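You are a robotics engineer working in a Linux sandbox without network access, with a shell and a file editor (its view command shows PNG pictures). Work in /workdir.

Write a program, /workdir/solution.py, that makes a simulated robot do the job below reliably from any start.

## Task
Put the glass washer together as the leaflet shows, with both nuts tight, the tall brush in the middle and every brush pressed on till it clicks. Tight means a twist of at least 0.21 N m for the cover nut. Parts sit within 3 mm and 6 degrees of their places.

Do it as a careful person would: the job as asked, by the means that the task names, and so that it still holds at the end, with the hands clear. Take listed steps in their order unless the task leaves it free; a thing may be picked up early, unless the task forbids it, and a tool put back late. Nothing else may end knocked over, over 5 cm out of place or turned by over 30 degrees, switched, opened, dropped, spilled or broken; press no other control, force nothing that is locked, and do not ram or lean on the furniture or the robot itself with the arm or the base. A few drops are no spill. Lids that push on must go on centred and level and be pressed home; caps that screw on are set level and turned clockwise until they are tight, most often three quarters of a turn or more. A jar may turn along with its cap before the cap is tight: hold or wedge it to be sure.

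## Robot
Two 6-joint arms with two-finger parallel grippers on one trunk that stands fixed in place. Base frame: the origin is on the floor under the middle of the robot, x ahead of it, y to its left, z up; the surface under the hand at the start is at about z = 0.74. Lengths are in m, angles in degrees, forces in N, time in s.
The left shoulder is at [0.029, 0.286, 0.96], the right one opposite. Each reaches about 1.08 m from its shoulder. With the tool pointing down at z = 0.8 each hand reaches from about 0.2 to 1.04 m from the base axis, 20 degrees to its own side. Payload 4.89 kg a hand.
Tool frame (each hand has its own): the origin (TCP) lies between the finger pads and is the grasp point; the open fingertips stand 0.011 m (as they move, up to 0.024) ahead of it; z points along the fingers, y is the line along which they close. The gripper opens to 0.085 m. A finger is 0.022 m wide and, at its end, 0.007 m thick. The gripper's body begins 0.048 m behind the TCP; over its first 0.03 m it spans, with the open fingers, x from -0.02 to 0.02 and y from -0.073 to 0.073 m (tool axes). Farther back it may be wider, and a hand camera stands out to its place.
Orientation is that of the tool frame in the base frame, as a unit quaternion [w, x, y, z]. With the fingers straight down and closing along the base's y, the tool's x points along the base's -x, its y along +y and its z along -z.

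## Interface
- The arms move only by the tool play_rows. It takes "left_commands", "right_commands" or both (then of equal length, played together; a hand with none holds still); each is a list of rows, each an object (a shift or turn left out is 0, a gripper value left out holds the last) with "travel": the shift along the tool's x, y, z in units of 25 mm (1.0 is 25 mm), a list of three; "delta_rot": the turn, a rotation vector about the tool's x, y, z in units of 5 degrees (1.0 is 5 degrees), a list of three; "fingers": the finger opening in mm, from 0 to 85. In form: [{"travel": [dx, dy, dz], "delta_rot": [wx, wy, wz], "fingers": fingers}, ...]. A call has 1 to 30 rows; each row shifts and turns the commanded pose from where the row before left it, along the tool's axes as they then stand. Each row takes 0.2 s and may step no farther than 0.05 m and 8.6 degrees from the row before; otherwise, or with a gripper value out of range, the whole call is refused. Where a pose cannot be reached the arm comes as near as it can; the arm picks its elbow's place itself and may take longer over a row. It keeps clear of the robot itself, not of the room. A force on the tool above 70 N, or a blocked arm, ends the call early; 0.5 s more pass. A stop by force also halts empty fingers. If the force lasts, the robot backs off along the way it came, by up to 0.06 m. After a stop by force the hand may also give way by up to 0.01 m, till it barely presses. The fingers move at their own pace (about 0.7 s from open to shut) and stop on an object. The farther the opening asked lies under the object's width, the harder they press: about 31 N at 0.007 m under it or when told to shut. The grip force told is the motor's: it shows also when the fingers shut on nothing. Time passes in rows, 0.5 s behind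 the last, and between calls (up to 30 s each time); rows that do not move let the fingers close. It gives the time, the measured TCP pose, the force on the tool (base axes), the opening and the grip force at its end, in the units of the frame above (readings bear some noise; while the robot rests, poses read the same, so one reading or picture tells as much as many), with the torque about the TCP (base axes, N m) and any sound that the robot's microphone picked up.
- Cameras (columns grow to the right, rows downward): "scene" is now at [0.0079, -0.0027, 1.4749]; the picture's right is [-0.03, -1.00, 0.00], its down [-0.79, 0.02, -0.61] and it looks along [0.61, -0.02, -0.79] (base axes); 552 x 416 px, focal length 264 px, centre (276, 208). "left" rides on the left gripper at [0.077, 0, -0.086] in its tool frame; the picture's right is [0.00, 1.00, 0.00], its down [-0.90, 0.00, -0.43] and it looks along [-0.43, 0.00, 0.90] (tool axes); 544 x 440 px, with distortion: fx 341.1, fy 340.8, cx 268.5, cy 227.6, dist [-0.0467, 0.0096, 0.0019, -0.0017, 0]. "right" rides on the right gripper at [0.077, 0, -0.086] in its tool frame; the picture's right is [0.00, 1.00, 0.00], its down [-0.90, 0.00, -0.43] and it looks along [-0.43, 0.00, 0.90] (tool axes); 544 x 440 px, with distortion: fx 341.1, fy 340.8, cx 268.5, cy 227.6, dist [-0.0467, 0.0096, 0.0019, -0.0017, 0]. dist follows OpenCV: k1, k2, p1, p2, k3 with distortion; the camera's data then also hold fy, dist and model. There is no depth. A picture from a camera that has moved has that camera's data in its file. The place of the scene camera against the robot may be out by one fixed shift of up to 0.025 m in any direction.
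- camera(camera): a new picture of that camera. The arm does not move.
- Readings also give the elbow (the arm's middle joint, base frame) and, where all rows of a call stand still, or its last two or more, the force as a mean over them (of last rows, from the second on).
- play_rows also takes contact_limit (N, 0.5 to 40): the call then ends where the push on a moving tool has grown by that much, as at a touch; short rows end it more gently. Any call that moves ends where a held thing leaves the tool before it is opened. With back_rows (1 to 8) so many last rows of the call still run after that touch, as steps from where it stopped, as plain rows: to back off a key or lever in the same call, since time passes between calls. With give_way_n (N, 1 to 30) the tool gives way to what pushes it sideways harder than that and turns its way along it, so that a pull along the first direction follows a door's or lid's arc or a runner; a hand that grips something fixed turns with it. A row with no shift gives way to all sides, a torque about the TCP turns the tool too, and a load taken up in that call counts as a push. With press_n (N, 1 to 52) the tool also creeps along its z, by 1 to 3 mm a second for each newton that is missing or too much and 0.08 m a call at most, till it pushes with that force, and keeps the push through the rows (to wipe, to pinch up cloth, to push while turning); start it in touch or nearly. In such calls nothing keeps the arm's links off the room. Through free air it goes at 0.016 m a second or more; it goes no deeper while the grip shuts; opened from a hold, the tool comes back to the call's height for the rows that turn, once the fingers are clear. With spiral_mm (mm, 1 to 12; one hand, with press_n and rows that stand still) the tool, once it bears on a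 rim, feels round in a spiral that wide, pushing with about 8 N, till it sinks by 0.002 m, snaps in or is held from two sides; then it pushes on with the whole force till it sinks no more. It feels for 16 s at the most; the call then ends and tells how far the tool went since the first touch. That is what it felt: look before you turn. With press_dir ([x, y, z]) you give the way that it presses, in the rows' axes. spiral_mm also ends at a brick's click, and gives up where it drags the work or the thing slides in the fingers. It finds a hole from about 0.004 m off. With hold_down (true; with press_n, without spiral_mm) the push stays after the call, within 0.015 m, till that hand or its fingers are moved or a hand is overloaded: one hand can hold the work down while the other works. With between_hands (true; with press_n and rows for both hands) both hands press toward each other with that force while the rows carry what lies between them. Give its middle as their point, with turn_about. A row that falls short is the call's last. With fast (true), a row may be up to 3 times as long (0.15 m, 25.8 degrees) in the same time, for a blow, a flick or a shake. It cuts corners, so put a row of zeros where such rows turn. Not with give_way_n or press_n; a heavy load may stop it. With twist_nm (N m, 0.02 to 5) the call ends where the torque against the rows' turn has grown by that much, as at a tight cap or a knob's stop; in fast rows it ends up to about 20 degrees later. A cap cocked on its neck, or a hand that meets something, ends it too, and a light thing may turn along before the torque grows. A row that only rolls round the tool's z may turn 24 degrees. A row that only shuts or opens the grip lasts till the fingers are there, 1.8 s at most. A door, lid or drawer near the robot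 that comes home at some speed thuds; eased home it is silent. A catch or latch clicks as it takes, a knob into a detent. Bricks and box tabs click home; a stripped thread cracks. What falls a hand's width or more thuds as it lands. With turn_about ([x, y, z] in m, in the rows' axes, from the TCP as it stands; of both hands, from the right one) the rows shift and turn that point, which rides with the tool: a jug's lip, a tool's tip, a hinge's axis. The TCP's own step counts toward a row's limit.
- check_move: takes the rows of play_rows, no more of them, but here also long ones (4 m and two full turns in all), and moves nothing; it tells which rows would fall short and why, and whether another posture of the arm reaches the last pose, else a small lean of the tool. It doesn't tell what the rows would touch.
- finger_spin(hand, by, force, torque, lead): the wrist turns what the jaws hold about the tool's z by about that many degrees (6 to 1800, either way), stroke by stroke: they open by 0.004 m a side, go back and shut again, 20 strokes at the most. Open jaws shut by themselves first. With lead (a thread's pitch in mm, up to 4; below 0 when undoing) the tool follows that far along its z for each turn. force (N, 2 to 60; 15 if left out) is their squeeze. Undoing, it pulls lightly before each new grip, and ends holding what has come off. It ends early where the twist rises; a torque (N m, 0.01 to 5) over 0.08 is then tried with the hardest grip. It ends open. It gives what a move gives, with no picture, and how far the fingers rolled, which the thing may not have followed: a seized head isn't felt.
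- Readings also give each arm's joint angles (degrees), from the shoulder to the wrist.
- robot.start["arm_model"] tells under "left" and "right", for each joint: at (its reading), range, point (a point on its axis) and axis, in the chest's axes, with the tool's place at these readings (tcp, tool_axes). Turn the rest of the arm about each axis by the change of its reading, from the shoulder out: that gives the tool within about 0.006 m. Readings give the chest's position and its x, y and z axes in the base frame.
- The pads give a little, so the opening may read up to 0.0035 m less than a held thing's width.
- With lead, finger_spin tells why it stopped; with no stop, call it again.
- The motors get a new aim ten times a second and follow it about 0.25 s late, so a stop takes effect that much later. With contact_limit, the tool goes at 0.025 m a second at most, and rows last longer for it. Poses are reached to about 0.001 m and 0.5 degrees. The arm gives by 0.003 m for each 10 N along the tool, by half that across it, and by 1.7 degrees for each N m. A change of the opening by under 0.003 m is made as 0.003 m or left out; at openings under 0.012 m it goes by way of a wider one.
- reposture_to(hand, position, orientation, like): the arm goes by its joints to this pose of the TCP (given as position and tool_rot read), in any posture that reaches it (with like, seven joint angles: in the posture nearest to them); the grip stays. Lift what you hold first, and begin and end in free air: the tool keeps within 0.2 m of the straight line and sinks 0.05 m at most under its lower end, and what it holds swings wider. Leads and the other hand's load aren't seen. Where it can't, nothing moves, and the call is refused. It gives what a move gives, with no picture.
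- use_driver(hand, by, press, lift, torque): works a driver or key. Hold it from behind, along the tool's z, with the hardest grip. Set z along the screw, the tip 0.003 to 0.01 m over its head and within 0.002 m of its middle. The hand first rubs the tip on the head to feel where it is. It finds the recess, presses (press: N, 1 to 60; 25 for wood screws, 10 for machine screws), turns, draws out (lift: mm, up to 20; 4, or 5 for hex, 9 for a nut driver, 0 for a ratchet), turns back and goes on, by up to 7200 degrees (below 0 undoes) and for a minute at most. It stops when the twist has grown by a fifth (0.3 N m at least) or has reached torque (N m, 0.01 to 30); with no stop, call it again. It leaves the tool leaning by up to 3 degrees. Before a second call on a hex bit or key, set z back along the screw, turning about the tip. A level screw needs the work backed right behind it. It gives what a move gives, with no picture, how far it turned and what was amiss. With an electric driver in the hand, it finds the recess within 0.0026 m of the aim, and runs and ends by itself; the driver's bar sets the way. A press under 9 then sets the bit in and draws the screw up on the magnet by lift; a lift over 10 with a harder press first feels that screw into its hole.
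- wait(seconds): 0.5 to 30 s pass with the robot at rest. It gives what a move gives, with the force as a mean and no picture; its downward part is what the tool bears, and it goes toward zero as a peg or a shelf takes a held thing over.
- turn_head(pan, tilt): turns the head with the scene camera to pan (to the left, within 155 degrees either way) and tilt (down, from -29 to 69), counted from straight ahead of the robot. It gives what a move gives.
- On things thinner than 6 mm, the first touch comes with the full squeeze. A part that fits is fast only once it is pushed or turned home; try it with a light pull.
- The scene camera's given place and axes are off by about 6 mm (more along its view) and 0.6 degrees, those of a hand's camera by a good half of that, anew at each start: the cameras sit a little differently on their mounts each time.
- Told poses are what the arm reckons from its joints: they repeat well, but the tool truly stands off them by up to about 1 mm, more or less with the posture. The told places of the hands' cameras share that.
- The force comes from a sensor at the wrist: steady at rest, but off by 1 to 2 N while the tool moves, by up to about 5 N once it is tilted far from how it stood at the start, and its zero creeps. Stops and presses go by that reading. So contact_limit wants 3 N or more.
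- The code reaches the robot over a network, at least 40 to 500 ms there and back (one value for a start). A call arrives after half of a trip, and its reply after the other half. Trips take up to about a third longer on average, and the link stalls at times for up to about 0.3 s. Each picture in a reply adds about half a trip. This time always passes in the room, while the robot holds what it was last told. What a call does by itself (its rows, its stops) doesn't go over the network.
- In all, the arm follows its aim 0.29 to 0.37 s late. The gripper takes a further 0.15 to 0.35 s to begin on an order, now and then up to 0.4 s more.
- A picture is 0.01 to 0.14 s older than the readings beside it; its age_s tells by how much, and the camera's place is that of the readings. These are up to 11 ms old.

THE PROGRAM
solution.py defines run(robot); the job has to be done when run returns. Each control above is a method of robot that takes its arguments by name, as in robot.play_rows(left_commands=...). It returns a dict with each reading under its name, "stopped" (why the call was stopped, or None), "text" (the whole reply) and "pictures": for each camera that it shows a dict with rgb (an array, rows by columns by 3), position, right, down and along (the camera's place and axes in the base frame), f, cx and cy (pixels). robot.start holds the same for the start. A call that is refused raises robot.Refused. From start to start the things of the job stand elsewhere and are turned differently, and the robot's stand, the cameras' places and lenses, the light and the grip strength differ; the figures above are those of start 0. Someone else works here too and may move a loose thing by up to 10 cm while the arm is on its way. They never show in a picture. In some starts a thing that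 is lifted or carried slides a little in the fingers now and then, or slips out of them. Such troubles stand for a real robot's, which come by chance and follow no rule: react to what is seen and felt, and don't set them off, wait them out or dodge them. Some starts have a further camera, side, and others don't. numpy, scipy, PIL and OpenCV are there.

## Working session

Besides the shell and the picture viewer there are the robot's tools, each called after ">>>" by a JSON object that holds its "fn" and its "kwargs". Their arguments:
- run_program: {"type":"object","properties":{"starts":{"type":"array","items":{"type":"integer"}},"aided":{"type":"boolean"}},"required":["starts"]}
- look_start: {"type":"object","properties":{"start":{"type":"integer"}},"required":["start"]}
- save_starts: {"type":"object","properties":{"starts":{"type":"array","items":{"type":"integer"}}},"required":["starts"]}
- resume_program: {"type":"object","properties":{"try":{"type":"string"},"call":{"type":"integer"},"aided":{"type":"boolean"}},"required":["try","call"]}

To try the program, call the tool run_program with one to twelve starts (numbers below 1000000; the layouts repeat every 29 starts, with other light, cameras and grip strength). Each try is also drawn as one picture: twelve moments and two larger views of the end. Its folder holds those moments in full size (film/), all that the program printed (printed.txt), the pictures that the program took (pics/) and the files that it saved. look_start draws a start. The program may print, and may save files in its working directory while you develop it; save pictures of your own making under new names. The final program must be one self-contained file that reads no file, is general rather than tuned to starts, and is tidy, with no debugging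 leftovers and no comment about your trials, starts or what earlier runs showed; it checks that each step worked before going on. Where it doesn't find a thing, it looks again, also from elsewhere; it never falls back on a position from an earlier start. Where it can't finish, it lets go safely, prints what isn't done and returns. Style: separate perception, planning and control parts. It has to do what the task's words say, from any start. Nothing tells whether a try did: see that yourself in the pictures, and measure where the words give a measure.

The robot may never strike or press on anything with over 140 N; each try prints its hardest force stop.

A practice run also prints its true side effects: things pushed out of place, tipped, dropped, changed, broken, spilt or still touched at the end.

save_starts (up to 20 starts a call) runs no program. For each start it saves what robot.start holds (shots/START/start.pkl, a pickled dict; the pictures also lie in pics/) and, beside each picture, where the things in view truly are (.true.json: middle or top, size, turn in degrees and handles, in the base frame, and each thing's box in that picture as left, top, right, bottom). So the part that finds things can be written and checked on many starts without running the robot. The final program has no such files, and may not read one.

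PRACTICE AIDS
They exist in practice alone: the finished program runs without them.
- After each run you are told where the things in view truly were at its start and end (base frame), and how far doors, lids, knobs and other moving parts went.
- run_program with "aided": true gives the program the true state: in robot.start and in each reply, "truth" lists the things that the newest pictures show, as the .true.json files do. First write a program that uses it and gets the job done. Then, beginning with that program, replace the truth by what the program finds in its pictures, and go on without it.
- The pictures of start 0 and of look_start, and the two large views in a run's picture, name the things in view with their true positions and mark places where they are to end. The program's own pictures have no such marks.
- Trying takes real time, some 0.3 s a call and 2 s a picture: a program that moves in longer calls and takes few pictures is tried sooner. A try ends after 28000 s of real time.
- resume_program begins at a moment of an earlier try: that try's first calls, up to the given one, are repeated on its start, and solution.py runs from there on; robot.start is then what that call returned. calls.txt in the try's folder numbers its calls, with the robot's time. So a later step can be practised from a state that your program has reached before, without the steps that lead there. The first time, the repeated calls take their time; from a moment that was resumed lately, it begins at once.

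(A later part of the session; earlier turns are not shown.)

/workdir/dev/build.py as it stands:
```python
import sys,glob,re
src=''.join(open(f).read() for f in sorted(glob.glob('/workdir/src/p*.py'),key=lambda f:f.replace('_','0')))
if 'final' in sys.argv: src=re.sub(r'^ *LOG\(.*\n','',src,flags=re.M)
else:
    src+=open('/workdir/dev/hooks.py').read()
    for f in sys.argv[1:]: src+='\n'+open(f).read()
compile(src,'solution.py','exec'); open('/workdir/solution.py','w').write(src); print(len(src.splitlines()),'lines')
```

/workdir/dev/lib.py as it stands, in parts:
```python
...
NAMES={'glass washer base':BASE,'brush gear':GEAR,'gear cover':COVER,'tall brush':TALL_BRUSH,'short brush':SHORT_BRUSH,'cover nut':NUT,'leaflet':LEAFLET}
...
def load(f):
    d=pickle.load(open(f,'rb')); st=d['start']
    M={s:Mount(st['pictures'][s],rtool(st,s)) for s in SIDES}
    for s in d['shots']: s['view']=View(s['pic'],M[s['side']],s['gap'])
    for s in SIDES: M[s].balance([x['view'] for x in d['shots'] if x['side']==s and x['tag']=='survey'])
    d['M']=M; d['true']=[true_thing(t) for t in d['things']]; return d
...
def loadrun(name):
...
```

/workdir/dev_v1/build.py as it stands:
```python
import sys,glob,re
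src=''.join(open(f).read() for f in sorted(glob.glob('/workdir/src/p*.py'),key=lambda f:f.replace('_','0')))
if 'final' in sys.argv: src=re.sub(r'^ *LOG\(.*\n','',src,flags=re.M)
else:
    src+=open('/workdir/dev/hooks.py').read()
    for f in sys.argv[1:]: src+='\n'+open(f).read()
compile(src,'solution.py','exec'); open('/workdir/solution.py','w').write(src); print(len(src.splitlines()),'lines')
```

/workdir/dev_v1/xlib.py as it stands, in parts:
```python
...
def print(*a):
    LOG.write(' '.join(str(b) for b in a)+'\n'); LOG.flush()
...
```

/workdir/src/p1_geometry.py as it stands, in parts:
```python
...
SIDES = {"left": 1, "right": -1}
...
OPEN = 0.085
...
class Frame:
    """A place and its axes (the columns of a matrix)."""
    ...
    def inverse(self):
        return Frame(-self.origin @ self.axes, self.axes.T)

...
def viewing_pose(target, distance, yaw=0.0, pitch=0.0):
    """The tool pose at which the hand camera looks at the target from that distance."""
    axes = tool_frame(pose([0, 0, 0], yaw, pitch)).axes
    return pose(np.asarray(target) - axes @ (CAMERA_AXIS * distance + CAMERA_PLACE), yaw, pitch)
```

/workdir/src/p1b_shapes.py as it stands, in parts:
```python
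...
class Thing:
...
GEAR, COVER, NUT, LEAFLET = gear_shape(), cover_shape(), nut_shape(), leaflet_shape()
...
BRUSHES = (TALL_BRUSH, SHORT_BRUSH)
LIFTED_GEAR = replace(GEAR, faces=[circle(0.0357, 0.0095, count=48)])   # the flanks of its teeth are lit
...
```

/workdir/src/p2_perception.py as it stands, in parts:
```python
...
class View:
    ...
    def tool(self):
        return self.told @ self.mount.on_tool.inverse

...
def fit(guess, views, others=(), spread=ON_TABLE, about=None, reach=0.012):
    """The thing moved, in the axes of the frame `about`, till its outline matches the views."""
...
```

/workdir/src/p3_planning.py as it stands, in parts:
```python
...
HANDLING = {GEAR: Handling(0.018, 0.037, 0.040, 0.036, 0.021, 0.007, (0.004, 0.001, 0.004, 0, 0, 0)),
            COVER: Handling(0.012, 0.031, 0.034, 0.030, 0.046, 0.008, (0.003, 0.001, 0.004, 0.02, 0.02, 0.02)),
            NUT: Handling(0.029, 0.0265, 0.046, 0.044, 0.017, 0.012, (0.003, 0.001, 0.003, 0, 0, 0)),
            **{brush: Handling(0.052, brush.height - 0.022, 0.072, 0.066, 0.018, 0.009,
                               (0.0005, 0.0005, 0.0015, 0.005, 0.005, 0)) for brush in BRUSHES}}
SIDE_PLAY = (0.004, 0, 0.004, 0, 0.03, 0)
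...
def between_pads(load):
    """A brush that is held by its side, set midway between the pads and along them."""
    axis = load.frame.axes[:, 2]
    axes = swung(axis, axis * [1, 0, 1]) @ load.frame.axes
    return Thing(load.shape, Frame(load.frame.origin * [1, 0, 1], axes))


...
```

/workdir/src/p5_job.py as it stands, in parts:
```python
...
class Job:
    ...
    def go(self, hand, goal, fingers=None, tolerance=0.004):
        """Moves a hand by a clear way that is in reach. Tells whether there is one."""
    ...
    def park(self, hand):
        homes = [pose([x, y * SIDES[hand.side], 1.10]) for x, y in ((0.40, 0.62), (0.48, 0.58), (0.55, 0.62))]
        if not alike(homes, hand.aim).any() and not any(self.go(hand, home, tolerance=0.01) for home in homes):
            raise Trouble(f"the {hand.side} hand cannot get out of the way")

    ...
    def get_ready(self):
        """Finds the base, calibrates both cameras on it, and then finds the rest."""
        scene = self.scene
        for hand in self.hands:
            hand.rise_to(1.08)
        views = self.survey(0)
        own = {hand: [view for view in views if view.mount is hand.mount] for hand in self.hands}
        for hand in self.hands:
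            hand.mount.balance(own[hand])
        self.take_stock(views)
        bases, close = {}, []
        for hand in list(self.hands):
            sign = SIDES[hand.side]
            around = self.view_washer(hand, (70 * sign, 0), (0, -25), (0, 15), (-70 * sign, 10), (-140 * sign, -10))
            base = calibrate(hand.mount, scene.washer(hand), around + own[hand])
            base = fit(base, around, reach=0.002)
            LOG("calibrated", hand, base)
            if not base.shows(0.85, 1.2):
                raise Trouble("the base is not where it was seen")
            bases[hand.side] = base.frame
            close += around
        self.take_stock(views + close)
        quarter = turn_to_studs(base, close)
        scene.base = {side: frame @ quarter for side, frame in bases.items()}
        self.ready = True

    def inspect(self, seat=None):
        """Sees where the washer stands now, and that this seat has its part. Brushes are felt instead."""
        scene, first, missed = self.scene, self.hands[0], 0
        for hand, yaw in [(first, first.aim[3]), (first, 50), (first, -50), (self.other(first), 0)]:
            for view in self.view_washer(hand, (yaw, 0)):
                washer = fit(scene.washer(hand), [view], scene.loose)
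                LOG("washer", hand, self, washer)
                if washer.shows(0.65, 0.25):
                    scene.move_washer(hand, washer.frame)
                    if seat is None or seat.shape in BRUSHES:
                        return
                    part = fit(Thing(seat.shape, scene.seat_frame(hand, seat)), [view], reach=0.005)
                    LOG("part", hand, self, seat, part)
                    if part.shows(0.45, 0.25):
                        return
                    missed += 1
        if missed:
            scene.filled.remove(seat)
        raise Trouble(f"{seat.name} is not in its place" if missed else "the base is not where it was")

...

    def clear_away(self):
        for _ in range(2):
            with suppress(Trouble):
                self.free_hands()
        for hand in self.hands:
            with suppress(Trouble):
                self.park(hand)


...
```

```bash
cd /workdir
cat > dev/t_held.py <<'EOF'
exec(open('/workdir/dev/lib.py').read())
import collections
R=collections.defaultdict(list)
for n in map(int,sys.argv[1:]):
    d=loadrun(f'015_start{n}'); V=d['V']
    for k,v in enumerate(V):
        if not v.load or not v.truth: continue
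        ld=between_pads(v.load) if v.load.lies else v.load; sh=ld.shape
        if not (HANDLING[sh].width-0.004<v.gap): continue
        t0=Thing(sh,v.tool@ld.frame); c=[q for q in v.truth if NAMES[q['name']] is sh]
        if not c: continue
        q=min(c,key=lambda q:np.linalg.norm(t0.middle-q['centre']))
        if np.linalg.norm(t0.middle-q['centre'])>0.015: continue
        for si,shift in enumerate(([0,0,0],[0,0,0.008],[0,0,-0.008],[0.006,0,0],[-0.006,0,0.004])):
            g=Thing(LIFTED_GEAR if sh is GEAR else sh,v.tool@Frame(shift)@ld.frame)
            f=fit(g,[v],spread=SIDE_PLAY if ld.lies else HANDLING[sh].play,about=v.tool)
            e=(f.middle-q['centre'])@v.tool.axes*1000; ang=np.degrees((v.tool.inverse@f.frame).axes[:,2]-ld.frame.axes[:,2])
            R[sh.name,ld.lies,si].append([*e,np.linalg.norm(ang),f.score])
for k,v in sorted(R.items()):
    v=np.array(v); print(k,len(v),'mean',v.mean(0)[:4].round(1),'sd',v.std(0)[:3].round(1),'max',np.abs(v).max(0)[:4].round(1),'sc',v[:,4].min().round(2))
EOF
python dev/t_held.py 0 4 1 2 5 6 7 8 28 13
```

```text
('cover', False, 0) 10 mean [ 0.4 -0.2 -0.3  0.6] sd [0.8 0.6 0.3] max [2.2 1.2 0.6 2.5] sc 0.63
('cover', False, 1) 10 mean [ 0.4 -0.2  0.2  0.5] sd [0.8 0.6 1.3] max [1.8 1.2 3.8 1.5] sc 0.62
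('cover', False, 2) 10 mean [ 0.3 -0.2 -0.1  0.5] sd [0.7 0.6 0.8] max [1.2 1.2 2.3 1.9] sc 0.7
('cover', False, 3) 10 mean [ 0.3 -0.1  0.1  0.4] sd [0.8 0.7 1.2] max [1.8 1.2 3.7 0.9] sc 0.67
('cover', False, 4) 10 mean [ 0.3 -0.2 -0.1  0.5] sd [0.7 0.6 0.8] max [1.1 1.2 2.4 2. ] sc 0.68
('gear', False, 0) 50 mean [ 0.1 -0.1 -0.3  0. ] sd [0.9 0.9 0.9] max [2.5 2.1 2.4 0. ] sc 0.76
('gear', False, 1) 50 mean [-0.1 -0.1  0.4  0. ] sd [0.9 0.9 1.1] max [2.2 2.1 2.7 0. ] sc 0.72
('gear', False, 2) 50 mean [ 0.3 -0.  -1.   0. ] sd [0.9 0.9 0.8] max [2.5 2.1 3.  0. ] sc 0.79
('gear', False, 3) 50 mean [ 0.1 -0.1 -0.4  0. ] sd [0.9 0.9 0.9] max [2.6 2.1 2.6 0. ] sc 0.76
('gear', False, 4) 50 mean [-0.1 -0.1  0.2  0. ] sd [0.9 0.9 1. ] max [2.1 2.1 2.5 0. ] sc 0.72
('nut', False, 0) 19 mean [-0.6 -0.1  0.4  0. ] sd [0.5 0.7 0.4] max [1.6 1.4 1.1 0. ] sc 1.0
('nut', False, 1) 19 mean [-0.8 -0.1  0.6  0. ] sd [0.5 0.7 0.4] max [1.8 1.4 1.4 0. ] sc 1.0
('nut', False, 2) 19 mean [-0.4 -0.1  0.1  0. ] sd [0.5 0.7 0.4] max [1.4 1.4 0.8 0. ] sc 1.0
('nut', False, 3) 19 mean [-0.5 -0.1  0.2  0. ] sd [0.5 0.7 0.4] max [1.5 1.4 0.9 0. ] sc 1.0
('nut', False, 4) 19 mean [-0.8 -0.1  0.6  0. ] sd [0.5 0.7 0.4] max [1.9 1.4 1.4 0. ] sc 1.0
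('short brush', False, 0) 31 mean [ 0.1  0.  -0.1  0.2] sd [0.6 0.7 1.3] max [1.3 1.6 2.8 0.6] sc 0.55
('short brush', False, 1) 31 mean [-0.4 -0.   2.1  0.3] sd [0.7 0.8 2.8] max [ 2.1  1.5 10.   0.6] sc 0.58
('short brush', False, 2) 31 mean [ 0.6  0.1 -3.4  0.3] sd [0.6 0.7 3.3] max [2.1 1.6 9.5 0.7] sc 0.63
('short brush', False, 3) 31 mean [ 3.6  0.5 -2.6  0.7] sd [1.3 0.8 1.3] max [6.4 2.6 5.1 1.2] sc 0.28
('short brush', False, 4) 31 mean [-4.3 -0.8  4.4  0.7] sd [1.2 1.4 2.3] max [6.8 2.7 8.5 1.2] sc 0.26
('short brush', True, 0) 29 mean [-0.2  0.  -0.3  0.9] sd [0.7 0.8 1.1] max [1.9 1.6 2.9 3.1] sc 0.65
('short brush', True, 1) 29 mean [-0.5  0.   0.5  0.9] sd [0.8 0.8 1.1] max [2.1 1.6 3.1 3. ] sc 0.59
('short brush', True, 2) 29 mean [ 0.   0.  -1.4  0.6] sd [0.8 0.8 1.3] max [1.7 1.6 4.4 1.9] sc 0.67
('short brush', True, 3) 29 mean [-0.2  0.  -0.6  0.7] sd [0.7 0.8 1.1] max [1.9 1.6 2.6 2. ] sc 0.65
('short brush', True, 4) 29 mean [-0.5  0.   0.3  0.9] sd [0.7 0.8 1. ] max [2.1 1.6 2.8 3. ] sc 0.62
('tall brush', False, 0) 8 mean [ 0.8  0.2 -1.   0.6] sd [0.9 0.6 0.5] max [2.1 1.6 2.3 1.8] sc 0.86
('tall brush', False, 1) 8 mean [ 0.6  0.2 -0.6  0.6] sd [0.9 0.6 0.5] max [1.9 1.5 1.6 1.8] sc 0.86
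('tall brush', False, 2) 8 mean [ 1.1  0.2 -2.5  0.5] sd [1.  0.7 3.5] max [ 2.4  1.6 11.7  1.3] sc 0.93
('tall brush', False, 3) 8 mean [ 3.5  0.7 -3.3  1.1] sd [2.5 1.1 1.2] max [9.4 3.3 6.2 1.6] sc 0.39
('tall brush', False, 4) 8 mean [-1.8 -0.3  1.7  1.4] sd [1.  0.6 0.8] max [3.3 1.1 2.5 2.2] sc 0.74
('tall brush', True, 0) 8 mean [-0.1  0.2 -1.1  1.8] sd [0.8 0.6 2.1] max [1.4 1.  3.5 4.1] sc 0.58
('tall brush', True, 1) 8 mean [-0.1  0.2 -0.6  1.4] sd [0.8 0.6 2.3] max [1.4 1.  3.2 3.8] sc 0.58
('tall brush', True, 2) 8 mean [-0.2  0.2 -1.5  2.1] sd [0.8 0.6 2. ] max [1.5 1.  3.8 4.4] sc 0.55
('tall brush', True, 3) 8 mean [-0.1  0.2 -1.   1.6] sd [0.8 0.6 2.2] max [1.4 1.  3.5 4.1] sc 0.55
('tall brush', True, 4) 8 mean [-0.4  0.2 -0.9  1.5] sd [1.4 0.6 2.3] max [3.8 1.  3.6 2.5] sc 0.52
```

```bash
cd /workdir
cat > /tmp/t.py <<'EOF'
exec(open('/workdir/dev/lib.py').read())
C=[]
for n in (0,4,1,2,5,6,7,8,28,13):
    for v in loadrun(f'015_start{n}')['V']:
        if v.load and v.truth and v.load.shape in BRUSHES and not v.load.lies:
            t0=Thing(v.load.shape,v.tool@v.load.frame); c=[q for q in v.truth if NAMES[q['name']] is v.load.shape]
            q=min(c,key=lambda q:np.linalg.norm(t0.middle-q['centre']))
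            if np.linalg.norm(t0.middle-q['centre'])<0.005: C.append((v,q))
for play in ((0.0005,0.0005,0.0015,0.005,0.005,0),(0.0015,0.0005,0.003,0.005,0.005,0),(0.003,0.0005,0.004,0.003,0.003,0),(0.002,0.0005,0.004,0,0,0)):
    print(play)
    for shift in ([0,0,0],[0,0,-0.008],[0,0,0.008],[0.006,0,0],[-0.006,0,0.004]):
        E=[]
        for v,q in C:
            f=fit(Thing(v.load.shape,v.tool@Frame(shift)@v.load.frame),[v],spread=play,about=v.tool)
            E.append([*((f.frame.origin+[0,0,f.shape.height/2]-q['centre'])@v.tool.axes*1000),f.score])
        E=np.array(E); print('  ',shift,'foot mean',E.mean(0)[:3].round(1),'sd',E.std(0)[:3].round(1),'max',np.abs(E).max(0)[:3].round(1),'sc',E[:,3].min().round(2))
EOF
python /tmp/t.py
```

```text
(0.0005, 0.0005, 0.0015, 0.005, 0.005, 0)
   [0, 0, 0] foot mean [ 0.2 -0.1 -0.2] sd [0.8 0.9 1.2] max [2.3 1.9 2.8] sc 0.55
   [0, 0, -0.008] foot mean [ 0.7  0.  -3. ] sd [0.8 0.8 3.1] max [2.8 1.9 9.5] sc 0.63
   [0, 0, 0.008] foot mean [-0.2 -0.1  1.6] sd [1.  0.9 2.7] max [ 2.8  2.  10. ] sc 0.58
   [0.006, 0, 0] foot mean [ 2.6  0.5 -2.6] sd [1.6 0.9 1.2] max [5.6 3.  5.1] sc 0.28
   [-0.006, 0, 0.004] foot mean [-3.1 -1.   3.9] sd [2.  1.6 2.3] max [6.6 3.3 8.5] sc 0.26
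(0.0015, 0.0005, 0.003, 0.005, 0.005, 0)
   [0, 0, 0] foot mean [ 0.3 -0.1 -0.3] sd [0.9 0.8 1.4] max [2.3 1.9 3.5] sc 0.56
   [0, 0, -0.008] foot mean [ 0.8 -0.  -2.6] sd [1.  0.8 3. ] max [ 3.7  1.8 11. ] sc 0.67
   [0, 0, 0.008] foot mean [-0.  -0.1  1. ] sd [1.2 0.9 2.9] max [3.4 1.9 8.6] sc 0.58
   [0.006, 0, 0] foot mean [ 0.7 -0.  -0.5] sd [0.9 0.8 1.9] max [2.4 1.8 5. ] sc 0.53
   [-0.006, 0, 0.004] foot mean [-0.3 -0.2  0.6] sd [1.2 0.9 2. ] max [4.5 2.  8.7] sc 0.61
(0.003, 0.0005, 0.004, 0.003, 0.003, 0)
   [0, 0, 0] foot mean [ 0.4 -0.1 -0.5] sd [1.  0.8 1.6] max [2.4 1.7 5.1] sc 0.56
   [0, 0, -0.008] foot mean [ 0.9  0.1 -2.6] sd [1.1 0.8 3.4] max [ 3.9  1.7 12.7] sc 0.63
   [0, 0, 0.008] foot mean [ 0.1 -0.1  1. ] sd [1.3 0.9 3.1] max [4.3 1.7 9.9] sc 0.59
   [0.006, 0, 0] foot mean [ 0.3 -0.1  0.2] sd [1.2 0.8 2.3] max [3.1 1.7 8. ] sc 0.57
   [-0.006, 0, 0.004] foot mean [ 0.2 -0.1  0. ] sd [1.2 0.8 2.2] max [4.6 1.7 9.9] sc 0.58
(0.002, 0.0005, 0.004, 0, 0, 0)
   [0, 0, 0] foot mean [ 0.4 -0.  -0.3] sd [0.9 0.8 1.4] max [2.4 1.6 3.7] sc 0.57
   [0, 0, -0.008] foot mean [ 0.9  0.1 -2.6] sd [1.  0.7 3.4] max [ 3.8  1.6 12.3] sc 0.63
   [0, 0, 0.008] foot mean [ 0.1 -0.1  0.8] sd [1.2 0.8 2.8] max [3.7 1.6 8.3] sc 0.54
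   [0.006, 0, 0] foot mean [ 0.7  0.  -0.3] sd [0.9 0.8 1.7] max [2.5 1.6 5.2] sc 0.57
   [-0.006, 0, 0.004] foot mean [ 0.  -0.1  0.3] sd [1.2 0.8 2.1] max [4.5 1.6 9.4] sc 0.59
```

```bash
cd /workdir
sed -i 's/0.072, 0.066, 0.018, 0.009,/0.072, 0.066, 0.018, 0.0125,/; s/(0.0005, 0.0005, 0.0015, 0.005, 0.005, 0)) for brush/(0.0015, 0.0005, 0.002, 0.005, 0.005, 0)) for brush/' src/p3_planning.py; python dev/build.py
```

```text
1699 lines
```

>>> {"fn": "run_program", "kwargs": {"starts": [2,6], "aided": true}}

```text
start 2: the program ran to its end; ended at 1206 s after 475 calls; force stops 0; side effects: none; picture: runs/017_start2/film.png
truly, at the start (base frame, m): glass washer base middle [0.571, -0.006, 0.767], turned -91.0 degrees; brush gear middle [0.724, 0.062, 0.769], turned -168.0 degrees; brush gear middle [0.414, -0.147, 0.769], turned 8.0 degrees; brush gear middle [0.528, -0.283, 0.769], turned -135.0 degrees; gear cover middle [0.664, 0.229, 0.753], turned -81.0 degrees; tall brush middle [0.657, -0.467, 0.766], turned 78.0 degrees; short brush middle [0.482, -0.407, 0.766], turned 44.0 degrees; short brush middle [0.683, -0.198, 0.766], turned 162.0 degrees; short brush middle [0.805, 0.407, 0.766], turned -139.0 degrees; short brush middle [0.609, 0.416, 0.766], turned -102.0 degrees; cover nut middle [0.742, -0.298, 0.749], turned 55.0 degrees; cover nut middle [0.75, -0.12, 0.749], turned -180.0 degrees; leaflet middle [0.903, 0.091, 0.873], turned -90.0 degrees
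truly, at the end (base frame, m): glass washer base middle [0.571, -0.006, 0.767], turned -91.0 degrees; brush gear middle [0.521, -0.055, 0.789], turned 129.0 degrees; brush gear middle [0.522, 0.044, 0.789], turned -7.0 degrees; gear cover middle [0.572, -0.006, 0.785], turned -91.0 degrees; short brush middle [0.522, 0.044, 0.858], turned 74.0 degrees; short brush middle [0.521, -0.055, 0.858], turned 111.0 degrees; cover nut middle [0.57, -0.081, 0.785], turned 33.0 degrees

start 6: the program ran to its end; ended at 1057 s after 491 calls; force stops 0; side effects: none; picture: runs/017_start6/film.png
truly, at the start (base frame, m): glass washer base middle [0.46, 0.05, 0.767], turned -90.0 degrees; brush gear middle [0.563, 0.428, 0.769], turned -101.0 degrees; brush gear middle [0.694, -0.263, 0.769], turned -1.0 degrees; gear cover middle [0.579, 0.26, 0.753], turned 175.0 degrees; tall brush middle [0.62, -0.37, 0.766], turned 15.0 degrees; short brush middle [0.445, -0.243, 0.766], turned 121.0 degrees; short brush middle [0.562, -0.176, 0.766], turned 166.0 degrees; short brush middle [0.732, 0.404, 0.766], turned 89.0 degrees; short brush middle [0.456, 0.466, 0.766], turned -77.0 degrees; cover nut middle [0.595, -0.075, 0.749], turned 95.0 degrees; cover nut middle [0.639, 0.031, 0.749], turned 85.0 degrees; leaflet middle [0.819, 0.017, 0.873], turned -86.0 degrees
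truly, at the end (base frame, m): glass washer base middle [0.46, 0.05, 0.767], turned -90.0 degrees; brush gear middle [0.509, 0.001, 0.789], turned -117.0 degrees; gear cover middle [0.46, 0.05, 0.785], turned 90.0 degrees; short brush middle [0.509, 0.1, 0.858], turned 105.0 degrees
```

```bash
cd /workdir; grep -v " pre \| gripped \| base \| done \| touch " runs/017_start2/log.txt | cut -c1-175 | sed -n '1,5p;16,70p'; echo; grep "TROUBLE\|  !\|route\|END\|stock\|top\|fail" runs/017_start6/log.txt | cut -c1-220
```

```text
[38 c30 p7] stock missing {} l(0.80,0.09)0.95/1.1 c(0.66,0.23)0.95/3.9 w(0.57,-0.01)0.83/3.9 s(0.80,0.41)0.98/1.4 s(0.60,0.41)0.90/2.3 s(0.48,-0.41)0.87/2.0 t(0.65,-0.47)0.86/
[65 c45 p12] calibrated R sc 0.98/4.88 [0.5721, -0.0063, 0.74] -0.88
[95 c62 p17] calibrated L sc 0.93/4.81 [0.5709, -0.0056, 0.74] -0.84
[95 c62 p17] stock missing {} l(0.80,0.09)0.95/1.1 w(0.57,-0.01)0.96/13.7 c(0.66,0.23)0.93/7.5 s(0.81,0.41)0.98/1.3 t(0.66,-0.47)0.93/2.0 s(0.48,-0.41)0.91/2.1 s(0.61,0.42)0.8
[126 c74 p20] held L [-0.1 -0.  36.6] ax [  0.   -0.  -57.3] d [-0.1  0.  -0.2] sc 0.93/0.64 gap 17.6 TRUE d=[ 0.1  0.4 -0.6] tilt 0 at [0.57, -0.01, 0.83, 0.08, -0.01, -0.04]
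[221 c131 p31]   route right 3.5s [0.53, -0.28, 0.8, 0.04] [[0.53, -0.28, 0.88, 0.04], [0.62, 0.04, 0.88, 15.0], [0.62, 0.04, 0.83, 15.0]] 
[230 c134 p32] held R [ 0.7  0.2 37.7] ax [ -0.1   0.  -57.3] d [ 0.7 -0.3  0.4] sc 0.90/0.64 gap 18.0 TRUE d=[-1.2  0.6  1.1] tilt 0 at [0.62, 0.04, 0.83, 15.02, 0.08, 0.07]
[241 c141 p33] washer R [-0.1  0.1] 0.03 sc 0.98/0.84
[241 c141 p33] part R [0.4 0.1] sc 0.93/1.00
[254 c150 p35]   route right 0.3s [0.41, -0.15, 0.8, 0.0] [[0.41, -0.15, 0.8, 0.0], [0.35, -0.06, 0.81, -5.39], [0.52, 0.04, 0.83, -15.0], [0.52, 0.04, 0.83, -15.0]] 
[259 c153 p36] held R [ 0.   0.3 35.1] ax [  0.3   0.1 -57.3] d [ 0.5 -0.2 -2. ] sc 0.86/0.64 gap 17.6 TRUE d=[-0.9  0.1 -2.4] tilt 0 at [0.52, 0.04, 0.83, -15.02, -0.24, 0.05
[269 c160 p37] washer R [-0.1  0.1] 0.00 sc 0.98/0.82
[269 c160 p37] part R [0.1 0.2] sc 0.98/1.00
[298 c174 p40] held L [ -0.  -70.2  31.3] ax [  0.   -0.3 -57.3] d [ 0.  -0.1 -0.1] sc 0.82/0.38 gap 12.0 TRUE d=[ 0.4 -0.5 -0.2] tilt 0 at [0.64, -0.01, 0.86, -90.83, -0.02, 
[310 c181 p41] washer L [ 0.9 -0.2] -0.04 sc 0.98/0.40
[310 c181 p41] part L [-0.1 -0.2] sc 0.80/0.95
[331 c193 p43]   route right 0.3s [0.74, -0.3, 0.79, 0.04] [[0.74, -0.3, 0.79, 0.04], [0.57, -0.28, 0.81, 0.02], [0.57, -0.08, 0.83, -0.0], [0.57, -0.08, 0.83, -0.0]] 
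[337 c196 p44] held R [-0.4  0.5 26.6] ax [ -0.2   0.1 -57.3] d [-0.  -0.1  0. ] sc 1.00/0.50 gap 28.4 TRUE d=[-1.3  0.5 -0.3] tilt 1 at [0.57, -0.08, 0.83, 0.04, 0.14, 0.11]
[347 c203 p45] washer R [-0.8 -0.3] -0.13 sc 0.89/0.30
[347 c203 p45] part R [ 4.4 -3.6] sc 1.00/1.00
[377 c208 p45] screw R [-0.3 -0.4 -0.6] [-179.8   -0.1    0. ] F [ 0.6  0.7 -0.5]   360.0 3
[406 c212 p45] screw R [-0.3 -0.2 -1.4] [-179.8    0.2   -0.2] F [-0.1  0.3 -0.1]   360.0 3
[436 c216 p45] screw R [-0.1  0.2 -1. ] [-180.    -0.    -0.1] F [-0.1  0.6 -0.3]   360.0 3
[473 c218 p45] screw R [-0.1  0.2 -1.3] [ 0.  -0.2  0.3] F [ 0.1  0.5 -0.8]   360.0 4
[496 c220 p45] screw R [-0.   0.4 -1.2] [-180.1   -0.2    0.1] F [-0.2  0.9  0. ]   360.0 3
[523 c222 p45] screw R [-0.2  0.1 -0.2] [-179.9   -0.1    0. ] F [-0.1  1.  -0.2]   360.0 3
[543 c224 p45] screw R [0.6 0.3 0.2] [-26.8  -0.1   0. ] F [ 0.1  1.  -0.5]  the twist at the wrist rose to the torqu 17.0 2
[550 c228 p45] top right True 1.1
[555 c232 p46] washer R [-0.1  0.2] -0.11 sc 0.98/0.47
[555 c232 p46] part R [ 1.1 -0.2] sc 1.00/1.00
[568 c241 p48]   route right 0.7s [0.75, -0.12, 0.79, -0.12] [[0.75, -0.12, 0.79, -0.12], [0.67, 0.24, 0.82, -0.04], [0.57, 0.07, 0.83, 0.0], [0.57, 0.07, 0.83, 0.0]] 
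[575 c244 p49] held R [-0.3  0.6 26.1] ax [  0.    0.1 -57.3] d [ 0.2  0.1 -0.9] sc 1.00/0.50 gap 28.4 TRUE d=[-1.5  0.6 -0.7] tilt 1 at [0.57, 0.07, 0.83, -0.12, -0.0, 0.12]
[588 c253 p50] washer R [ 0.1 -0. ] 0.09 sc 0.89/0.32
[588 c253 p50] part R [3.9 3.1] sc 0.95/0.95
[628 c258 p50] screw R [-0.4  0.5 -0.6] [ 0.  -0.   0.5] F [0.3 1.  0.1]   360.0 4
[660 c260 p50] screw R [-1.3 -0.4 -1.4] [0.4 0.1 0.5] F [0.1 1.2 0.2]   360.0 4
[693 c262 p50] screw R [-0.6  0.2 -1.4] [ 0.3 -0.1 -0.3] F [ 0.2  0.7 -0.3]   360.0 4
[725 c264 p50] screw R [-1.  -0.  -1.5] [ 0.2 -0.1 -0.3] F [ 0.7  1.2 -0.7]   360.0 4
[759 c266 p50] screw R [-1.3 -0.  -1.3] [0.4 0.4 0.2] F [ 0.3  0.8 -0.2]   360.0 4
[791 c268 p50] screw R [-1.4 -0.3 -0.6] [0.  0.3 0.2] F [ 0.5  0.9 -0.3]   360.0 4
[806 c270 p50] screw R [-0.7  0.3 -0.6] [-18.8  -0.1   0.2] F [-0.2  1.1 -0.2]  the twist at the wrist rose to the torqu 7.0 2
[813 c274 p50] top right True 1.1
[818 c278 p51] washer R [-0.3 -0.2] 0.10 sc 0.99/0.45
[818 c278 p51] part R [0.4 1.5] sc 1.00/1.00
[846 c294 p54] held R [84.6 -0.   1.8] ax [-57.2  -0.   -2.4] d [-0.6 -0.  -0.7] sc 0.92/0.36 gap 51.6 TRUE d=[-0.7  2.1 -3.2] tilt 45 at [0.58, -0.14, 0.85, 90.09, 44.62, -0.
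[867 c304 p55] held L [  1.7  -2.7 133.9] ax [  0.1   1.  -57.3] d [ 1.7 -2.7  0.9] sc 0.95/0.44 gap 52.4 TRUE d=[ 1.2  0.6 -1.8] tilt 2 at [0.57, -0.01, 0.97, 0.04, -0.08, -0
[876 c309 p55] press L z 0.9359 F [-0.6 -0.3  4. ] snap
[883 c315 p56] washer L [0.2 0. ] -0.02 sc 1.00/0.21
[887 c318 p57] washer L [ 0. -0.] 0.07 sc 1.00/0.39
[909 c329 p59]   route right 0.2s [0.47, -0.42, 0.79, 43.83] [[0.47, -0.42, 0.79, 43.83], [0.42, -0.17, 0.81, 69.59], [0.42, 0.03, 0.82, 90.0], [0.42, 0.03, 0.82, 90.0]] 
[920 c334 p60] held R [44.5  0.   2.8] ax [-57.3  -0.    0.7] d [-0.5  0.   1. ] sc 0.80/0.22 gap 51.2 TRUE d=[-1.7 -2.2  1.2] tilt 47 at [0.42, 0.03, 0.82, 89.92, 45.0, -0.03
[936 c341 p60]   route left 5.0s [0.42, 0.07, 0.85, -0.23] [[0.42, 0.07, 0.93, -0.23], [0.77, 0.2, 0.93, -8.44], [0.62, -0.06, 0.93, -15.0], [0.62, -0.06, 0.93, -15.0]] 
[951 c345 p61] held L [ 1.2 -0.5 93.9] ax [  0.    0.3 -57.3] d [ 1.2 -0.5  0.9] sc 0.97/0.38 gap 51.6 TRUE d=[ 1.1  0.1 -1.1] tilt 0 at [0.62, -0.06, 0.93, -14.98, -0.03, -0.
[958 c349 p61] press L z 0.8954 F [-1.1  0.3  4.9] snap
[966 c355 p62] washer L [0.2 0.2] -0.08 sc 0.99/0.25
[970 c358 p63] washer L [-0. -0.] 0.01 sc 1.00/0.34
[991 c367 p65]   route left 0.2s [0.61, 0.43, 0.79, -101.74] [[0.61, 0.43, 0.79, -101.74], [0.74, 0.17, 0.81, -94.84], [0.74, -0.03, 0.82, -90.0], [0.74, -0.03, 0.82, -90.0]] 
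[1003 c372 p66] held L [45.4  0.   2.2] ax [-57.3  -0.   -0.4] d [5.  0.  0.1] sc 0.88/0.26 gap 51.6 TRUE d=[ 0.1  0.1 -0.7] tilt 45 at [0.74, -0.03, 0.81, -90.01, 45.16, 0.1]
[1019 c379 p66]   route right 2.5s [0.74, -0.06, 0.85, 0.46] [[0.74, -0.06, 0.9, 0.46], [0.62, -0.23, 0.91, 7.82], [0.52, -0.06, 0.93, 15.0], [0.52, -0.06, 0.93, 15.0]] 
[1028 c382 p67] held R [ 0.6  0.8 91.2] ax [  0.   -0.2 -57.3] d [ 0.6  0.8 -1.8] sc 0.80/0.27 gap 51.6 TRUE d=[ 0.1  0.5 -2.2] tilt 1 at [0.52, -0.06, 0.93, 15.02, 0.01, 0.08

[30 c30 p7] stock missing {} l(0.72,0.01)0.98/1.7 c(0.58,0.26)0.99/4.0 w(0.46,0.05)0.98/3.3 s(0.46,0.46)0.96/1.5 s(0.73,0.40)0.94/1.8 t(0.62,-0.37)0.91/2.4 s(0.56,-0.18)0.86/3.4 s(0.45,-0.24)0.81/1.9 g(0.41,-0.12)1.00/2.
[77 c62 p17] stock missing {} l(0.72,0.01)0.98/1.7 w(0.46,0.05)0.95/12.9 c(0.58,0.26)0.92/7.9 s(0.73,0.40)0.96/1.8 s(0.46,0.47)0.97/1.6 t(0.62,-0.37)0.92/2.4 s(0.56,-0.18)0.84/5.3 s(0.44,-0.24)0.83/2.3 g(0.56,0.43)0.97/3
[105 c74 p19]   route right 1.7s [0.37, -0.4, 0.8, 0.12] [[0.37, -0.4, 0.85, 0.12], [0.46, -0.15, 0.85, 0.05], [0.46, 0.05, 0.85, 0.0], [0.46, 0.05, 0.83, 0.0]] 
[161 c115 p27]   route left 1.4s [0.56, 0.43, 0.8, -0.04] [[0.56, 0.43, 0.83, -0.04], [0.61, 0.17, 0.83, -8.48], [0.51, 0.0, 0.83, -15.0], [0.51, 0.0, 0.83, -15.0]] 
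[195 c138 p31]   route right 3.3s [0.33, -0.24, 0.8, 0.04] [[0.33, -0.24, 0.88, 0.04], [0.51, 0.1, 0.88, 15.0], [0.51, 0.1, 0.83, 15.0]] 
[225 c159 p35]   route right 1.5s [0.69, -0.26, 0.8, 0.04] [[0.69, -0.26, 0.88, 0.04], [0.41, 0.1, 0.88, -15.0], [0.41, 0.1, 0.83, -15.0]] 
[288 c199 p43]   route left 1.9s [0.64, 0.03, 0.79, 0.04] [[0.64, 0.03, 0.84, 0.04], [0.63, -0.13, 0.84, 0.02], [0.46, -0.03, 0.84, -0.0], [0.46, -0.03, 0.83, -0.0]] 
[489 c233 p45] top left True 1.3
[509 c248 p48]   route right 1.5s [0.6, -0.07, 0.79, 0.08] [[0.6, -0.07, 0.82, 0.08], [0.56, 0.3, 0.83, 0.03], [0.46, 0.13, 0.83, 0.0], [0.46, 0.13, 0.83, 0.0]] 
[714 c285 p50] top right True 1.1
[731 c299 p53]   route right 1.2s [0.63, -0.37, 0.79, 14.68] [[0.63, -0.37, 0.84, 14.68], [0.72, -0.12, 0.85, 57.89], [0.62, 0.06, 0.85, 90.0], [0.62, 0.06, 0.85, 90.0]] 
[760 c312 p54]   route left 2.5s [0.62, 0.09, 0.88, -0.06] [[0.62, 0.09, 0.91, -0.06], [0.46, -0.15, 0.94, -0.02], [0.46, 0.05, 0.97, 0.0], [0.46, 0.05, 0.97, 0.0]] 
[804 c342 p59]   route right 1.8s [0.45, -0.25, 0.79, 121.02] [[0.45, -0.25, 0.84, 121.02], [0.62, -0.27, 0.84, 109.8], [0.62, 0.03, 0.84, 90.0], [0.62, 0.03, 0.82, 90.0]] 
[831 c354 p60]   route left 1.1s [0.62, 0.06, 0.85, -0.06] [[0.62, 0.06, 0.88, -0.06], [0.68, -0.1, 0.9, -7.02], [0.51, 0.0, 0.93, -15.0], [0.51, 0.0, 0.93, -15.0]] 
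[894 c392 p66]   route right 2.3s [0.66, -0.03, 0.85, -0.27] [[0.66, -0.03, 0.93, -0.27], [0.56, 0.36, 0.93, -8.69], [0.41, 0.1, 0.93, -15.0], [0.41, 0.1, 0.93, -15.0]] 
[962 c433 p72]   route left 2.3s [0.66, 0.06, 0.85, 0.3] [[0.66, 0.06, 0.95, 0.3], [0.51, -0.17, 0.95, 8.87], [0.41, 0.0, 0.95, 15.0], [0.41, 0.0, 0.93, 15.0]] 
[999 c458 p77]   route left 0.6s [0.73, 0.39, 0.79, 89.02] [[0.73, 0.39, 0.82, 89.02], [0.66, 0.31, 0.82, 41.52], [0.66, 0.01, 0.82, -90.0], [0.66, 0.01, 0.82, -90.0]] 
[1030 c471 p78]   route right 0.6s [0.66, -0.03, 0.85, 0.28] [[0.66, -0.03, 0.88, 0.28], [0.71, 0.1, 0.9, 6.2], [0.51, 0.1, 0.93, 15.0], [0.51, 0.1, 0.93, 15.0]] 
[1057 c491 p81] END todo [] real 761 cpu 69
```

View /workdir/runs/017_start6/film.png

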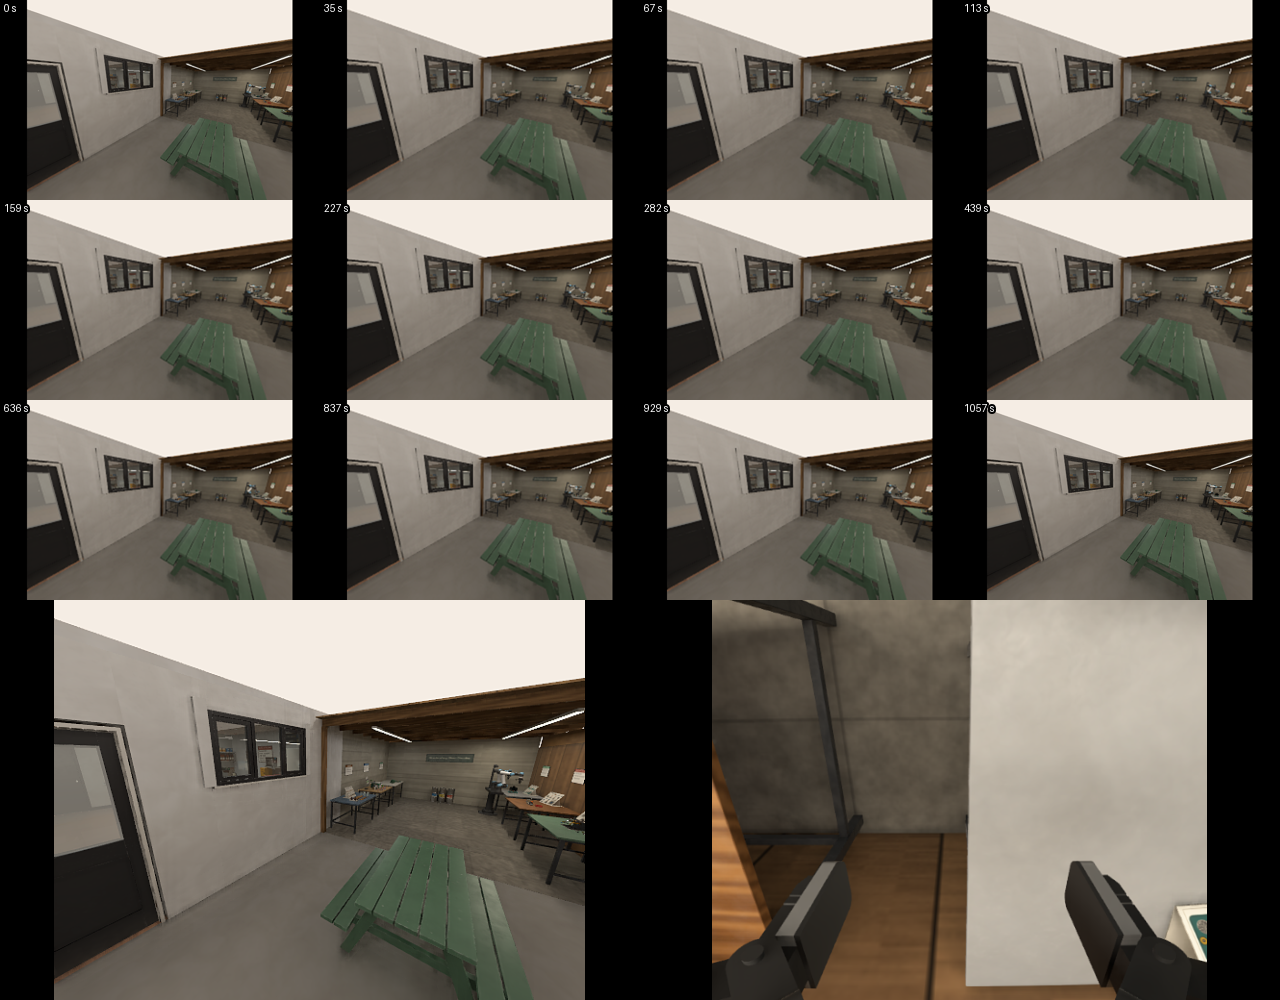

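```bash
cd /workdir
python - <<'EOF'
p='/workdir/src/p5_job.py'; s=open(p).read()
s=s.replace("[view], reach=0.005)","[view], reach=0.008)")
s=s.replace('''        for hand in self.hands:
            with suppress(Trouble):
                self.park(hand)
''','''        for hand in self.hands:
            with suppress(Trouble):
                self.stand_back(hand)
''')
s=s.replace('''    def clear_away(self):''','''    def stand_back(self, hand):
        """Leaves the hand well clear of the washer, facing it."""
        base = self.scene.base.get(hand.side)
        if base is None or not self.go(hand, viewing_pose(base.origin, 0.62, -70 * SIDES[hand.side], 12), OPEN, 0.01):
            self.park(hand)

    def clear_away(self):''')
open(p,'w').write(s)
EOF
python dev/build.py
cat > dev/sum.py <<'EOF'
import sys,glob,re
for f in sorted(glob.glob(f'/workdir/runs/{sys.argv[1]}_*/log.txt'),key=lambda f:int(f.split('start')[1].split('/')[0])):
    print('==',f.split('/')[-2]); last=''
    for l in open(f):
        if ' pre ' in l: last=l[l.index(' pre ')+5:].split(' sc ')[0]
        if ' stock ' in l:
            if 'missing {}' not in l: print(l[:100].rstrip())
        elif 'TROUBLE' in l: print(l[:150].rstrip(),'<',last)
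        elif '  !' in l and 'left the tool' not in l or 'END' in l or 'logfail' in l or 'Error' in l or (' route ' in l and 'None' in l): print(l[:210].rstrip())
EOF
```

```text
1705 lines
```

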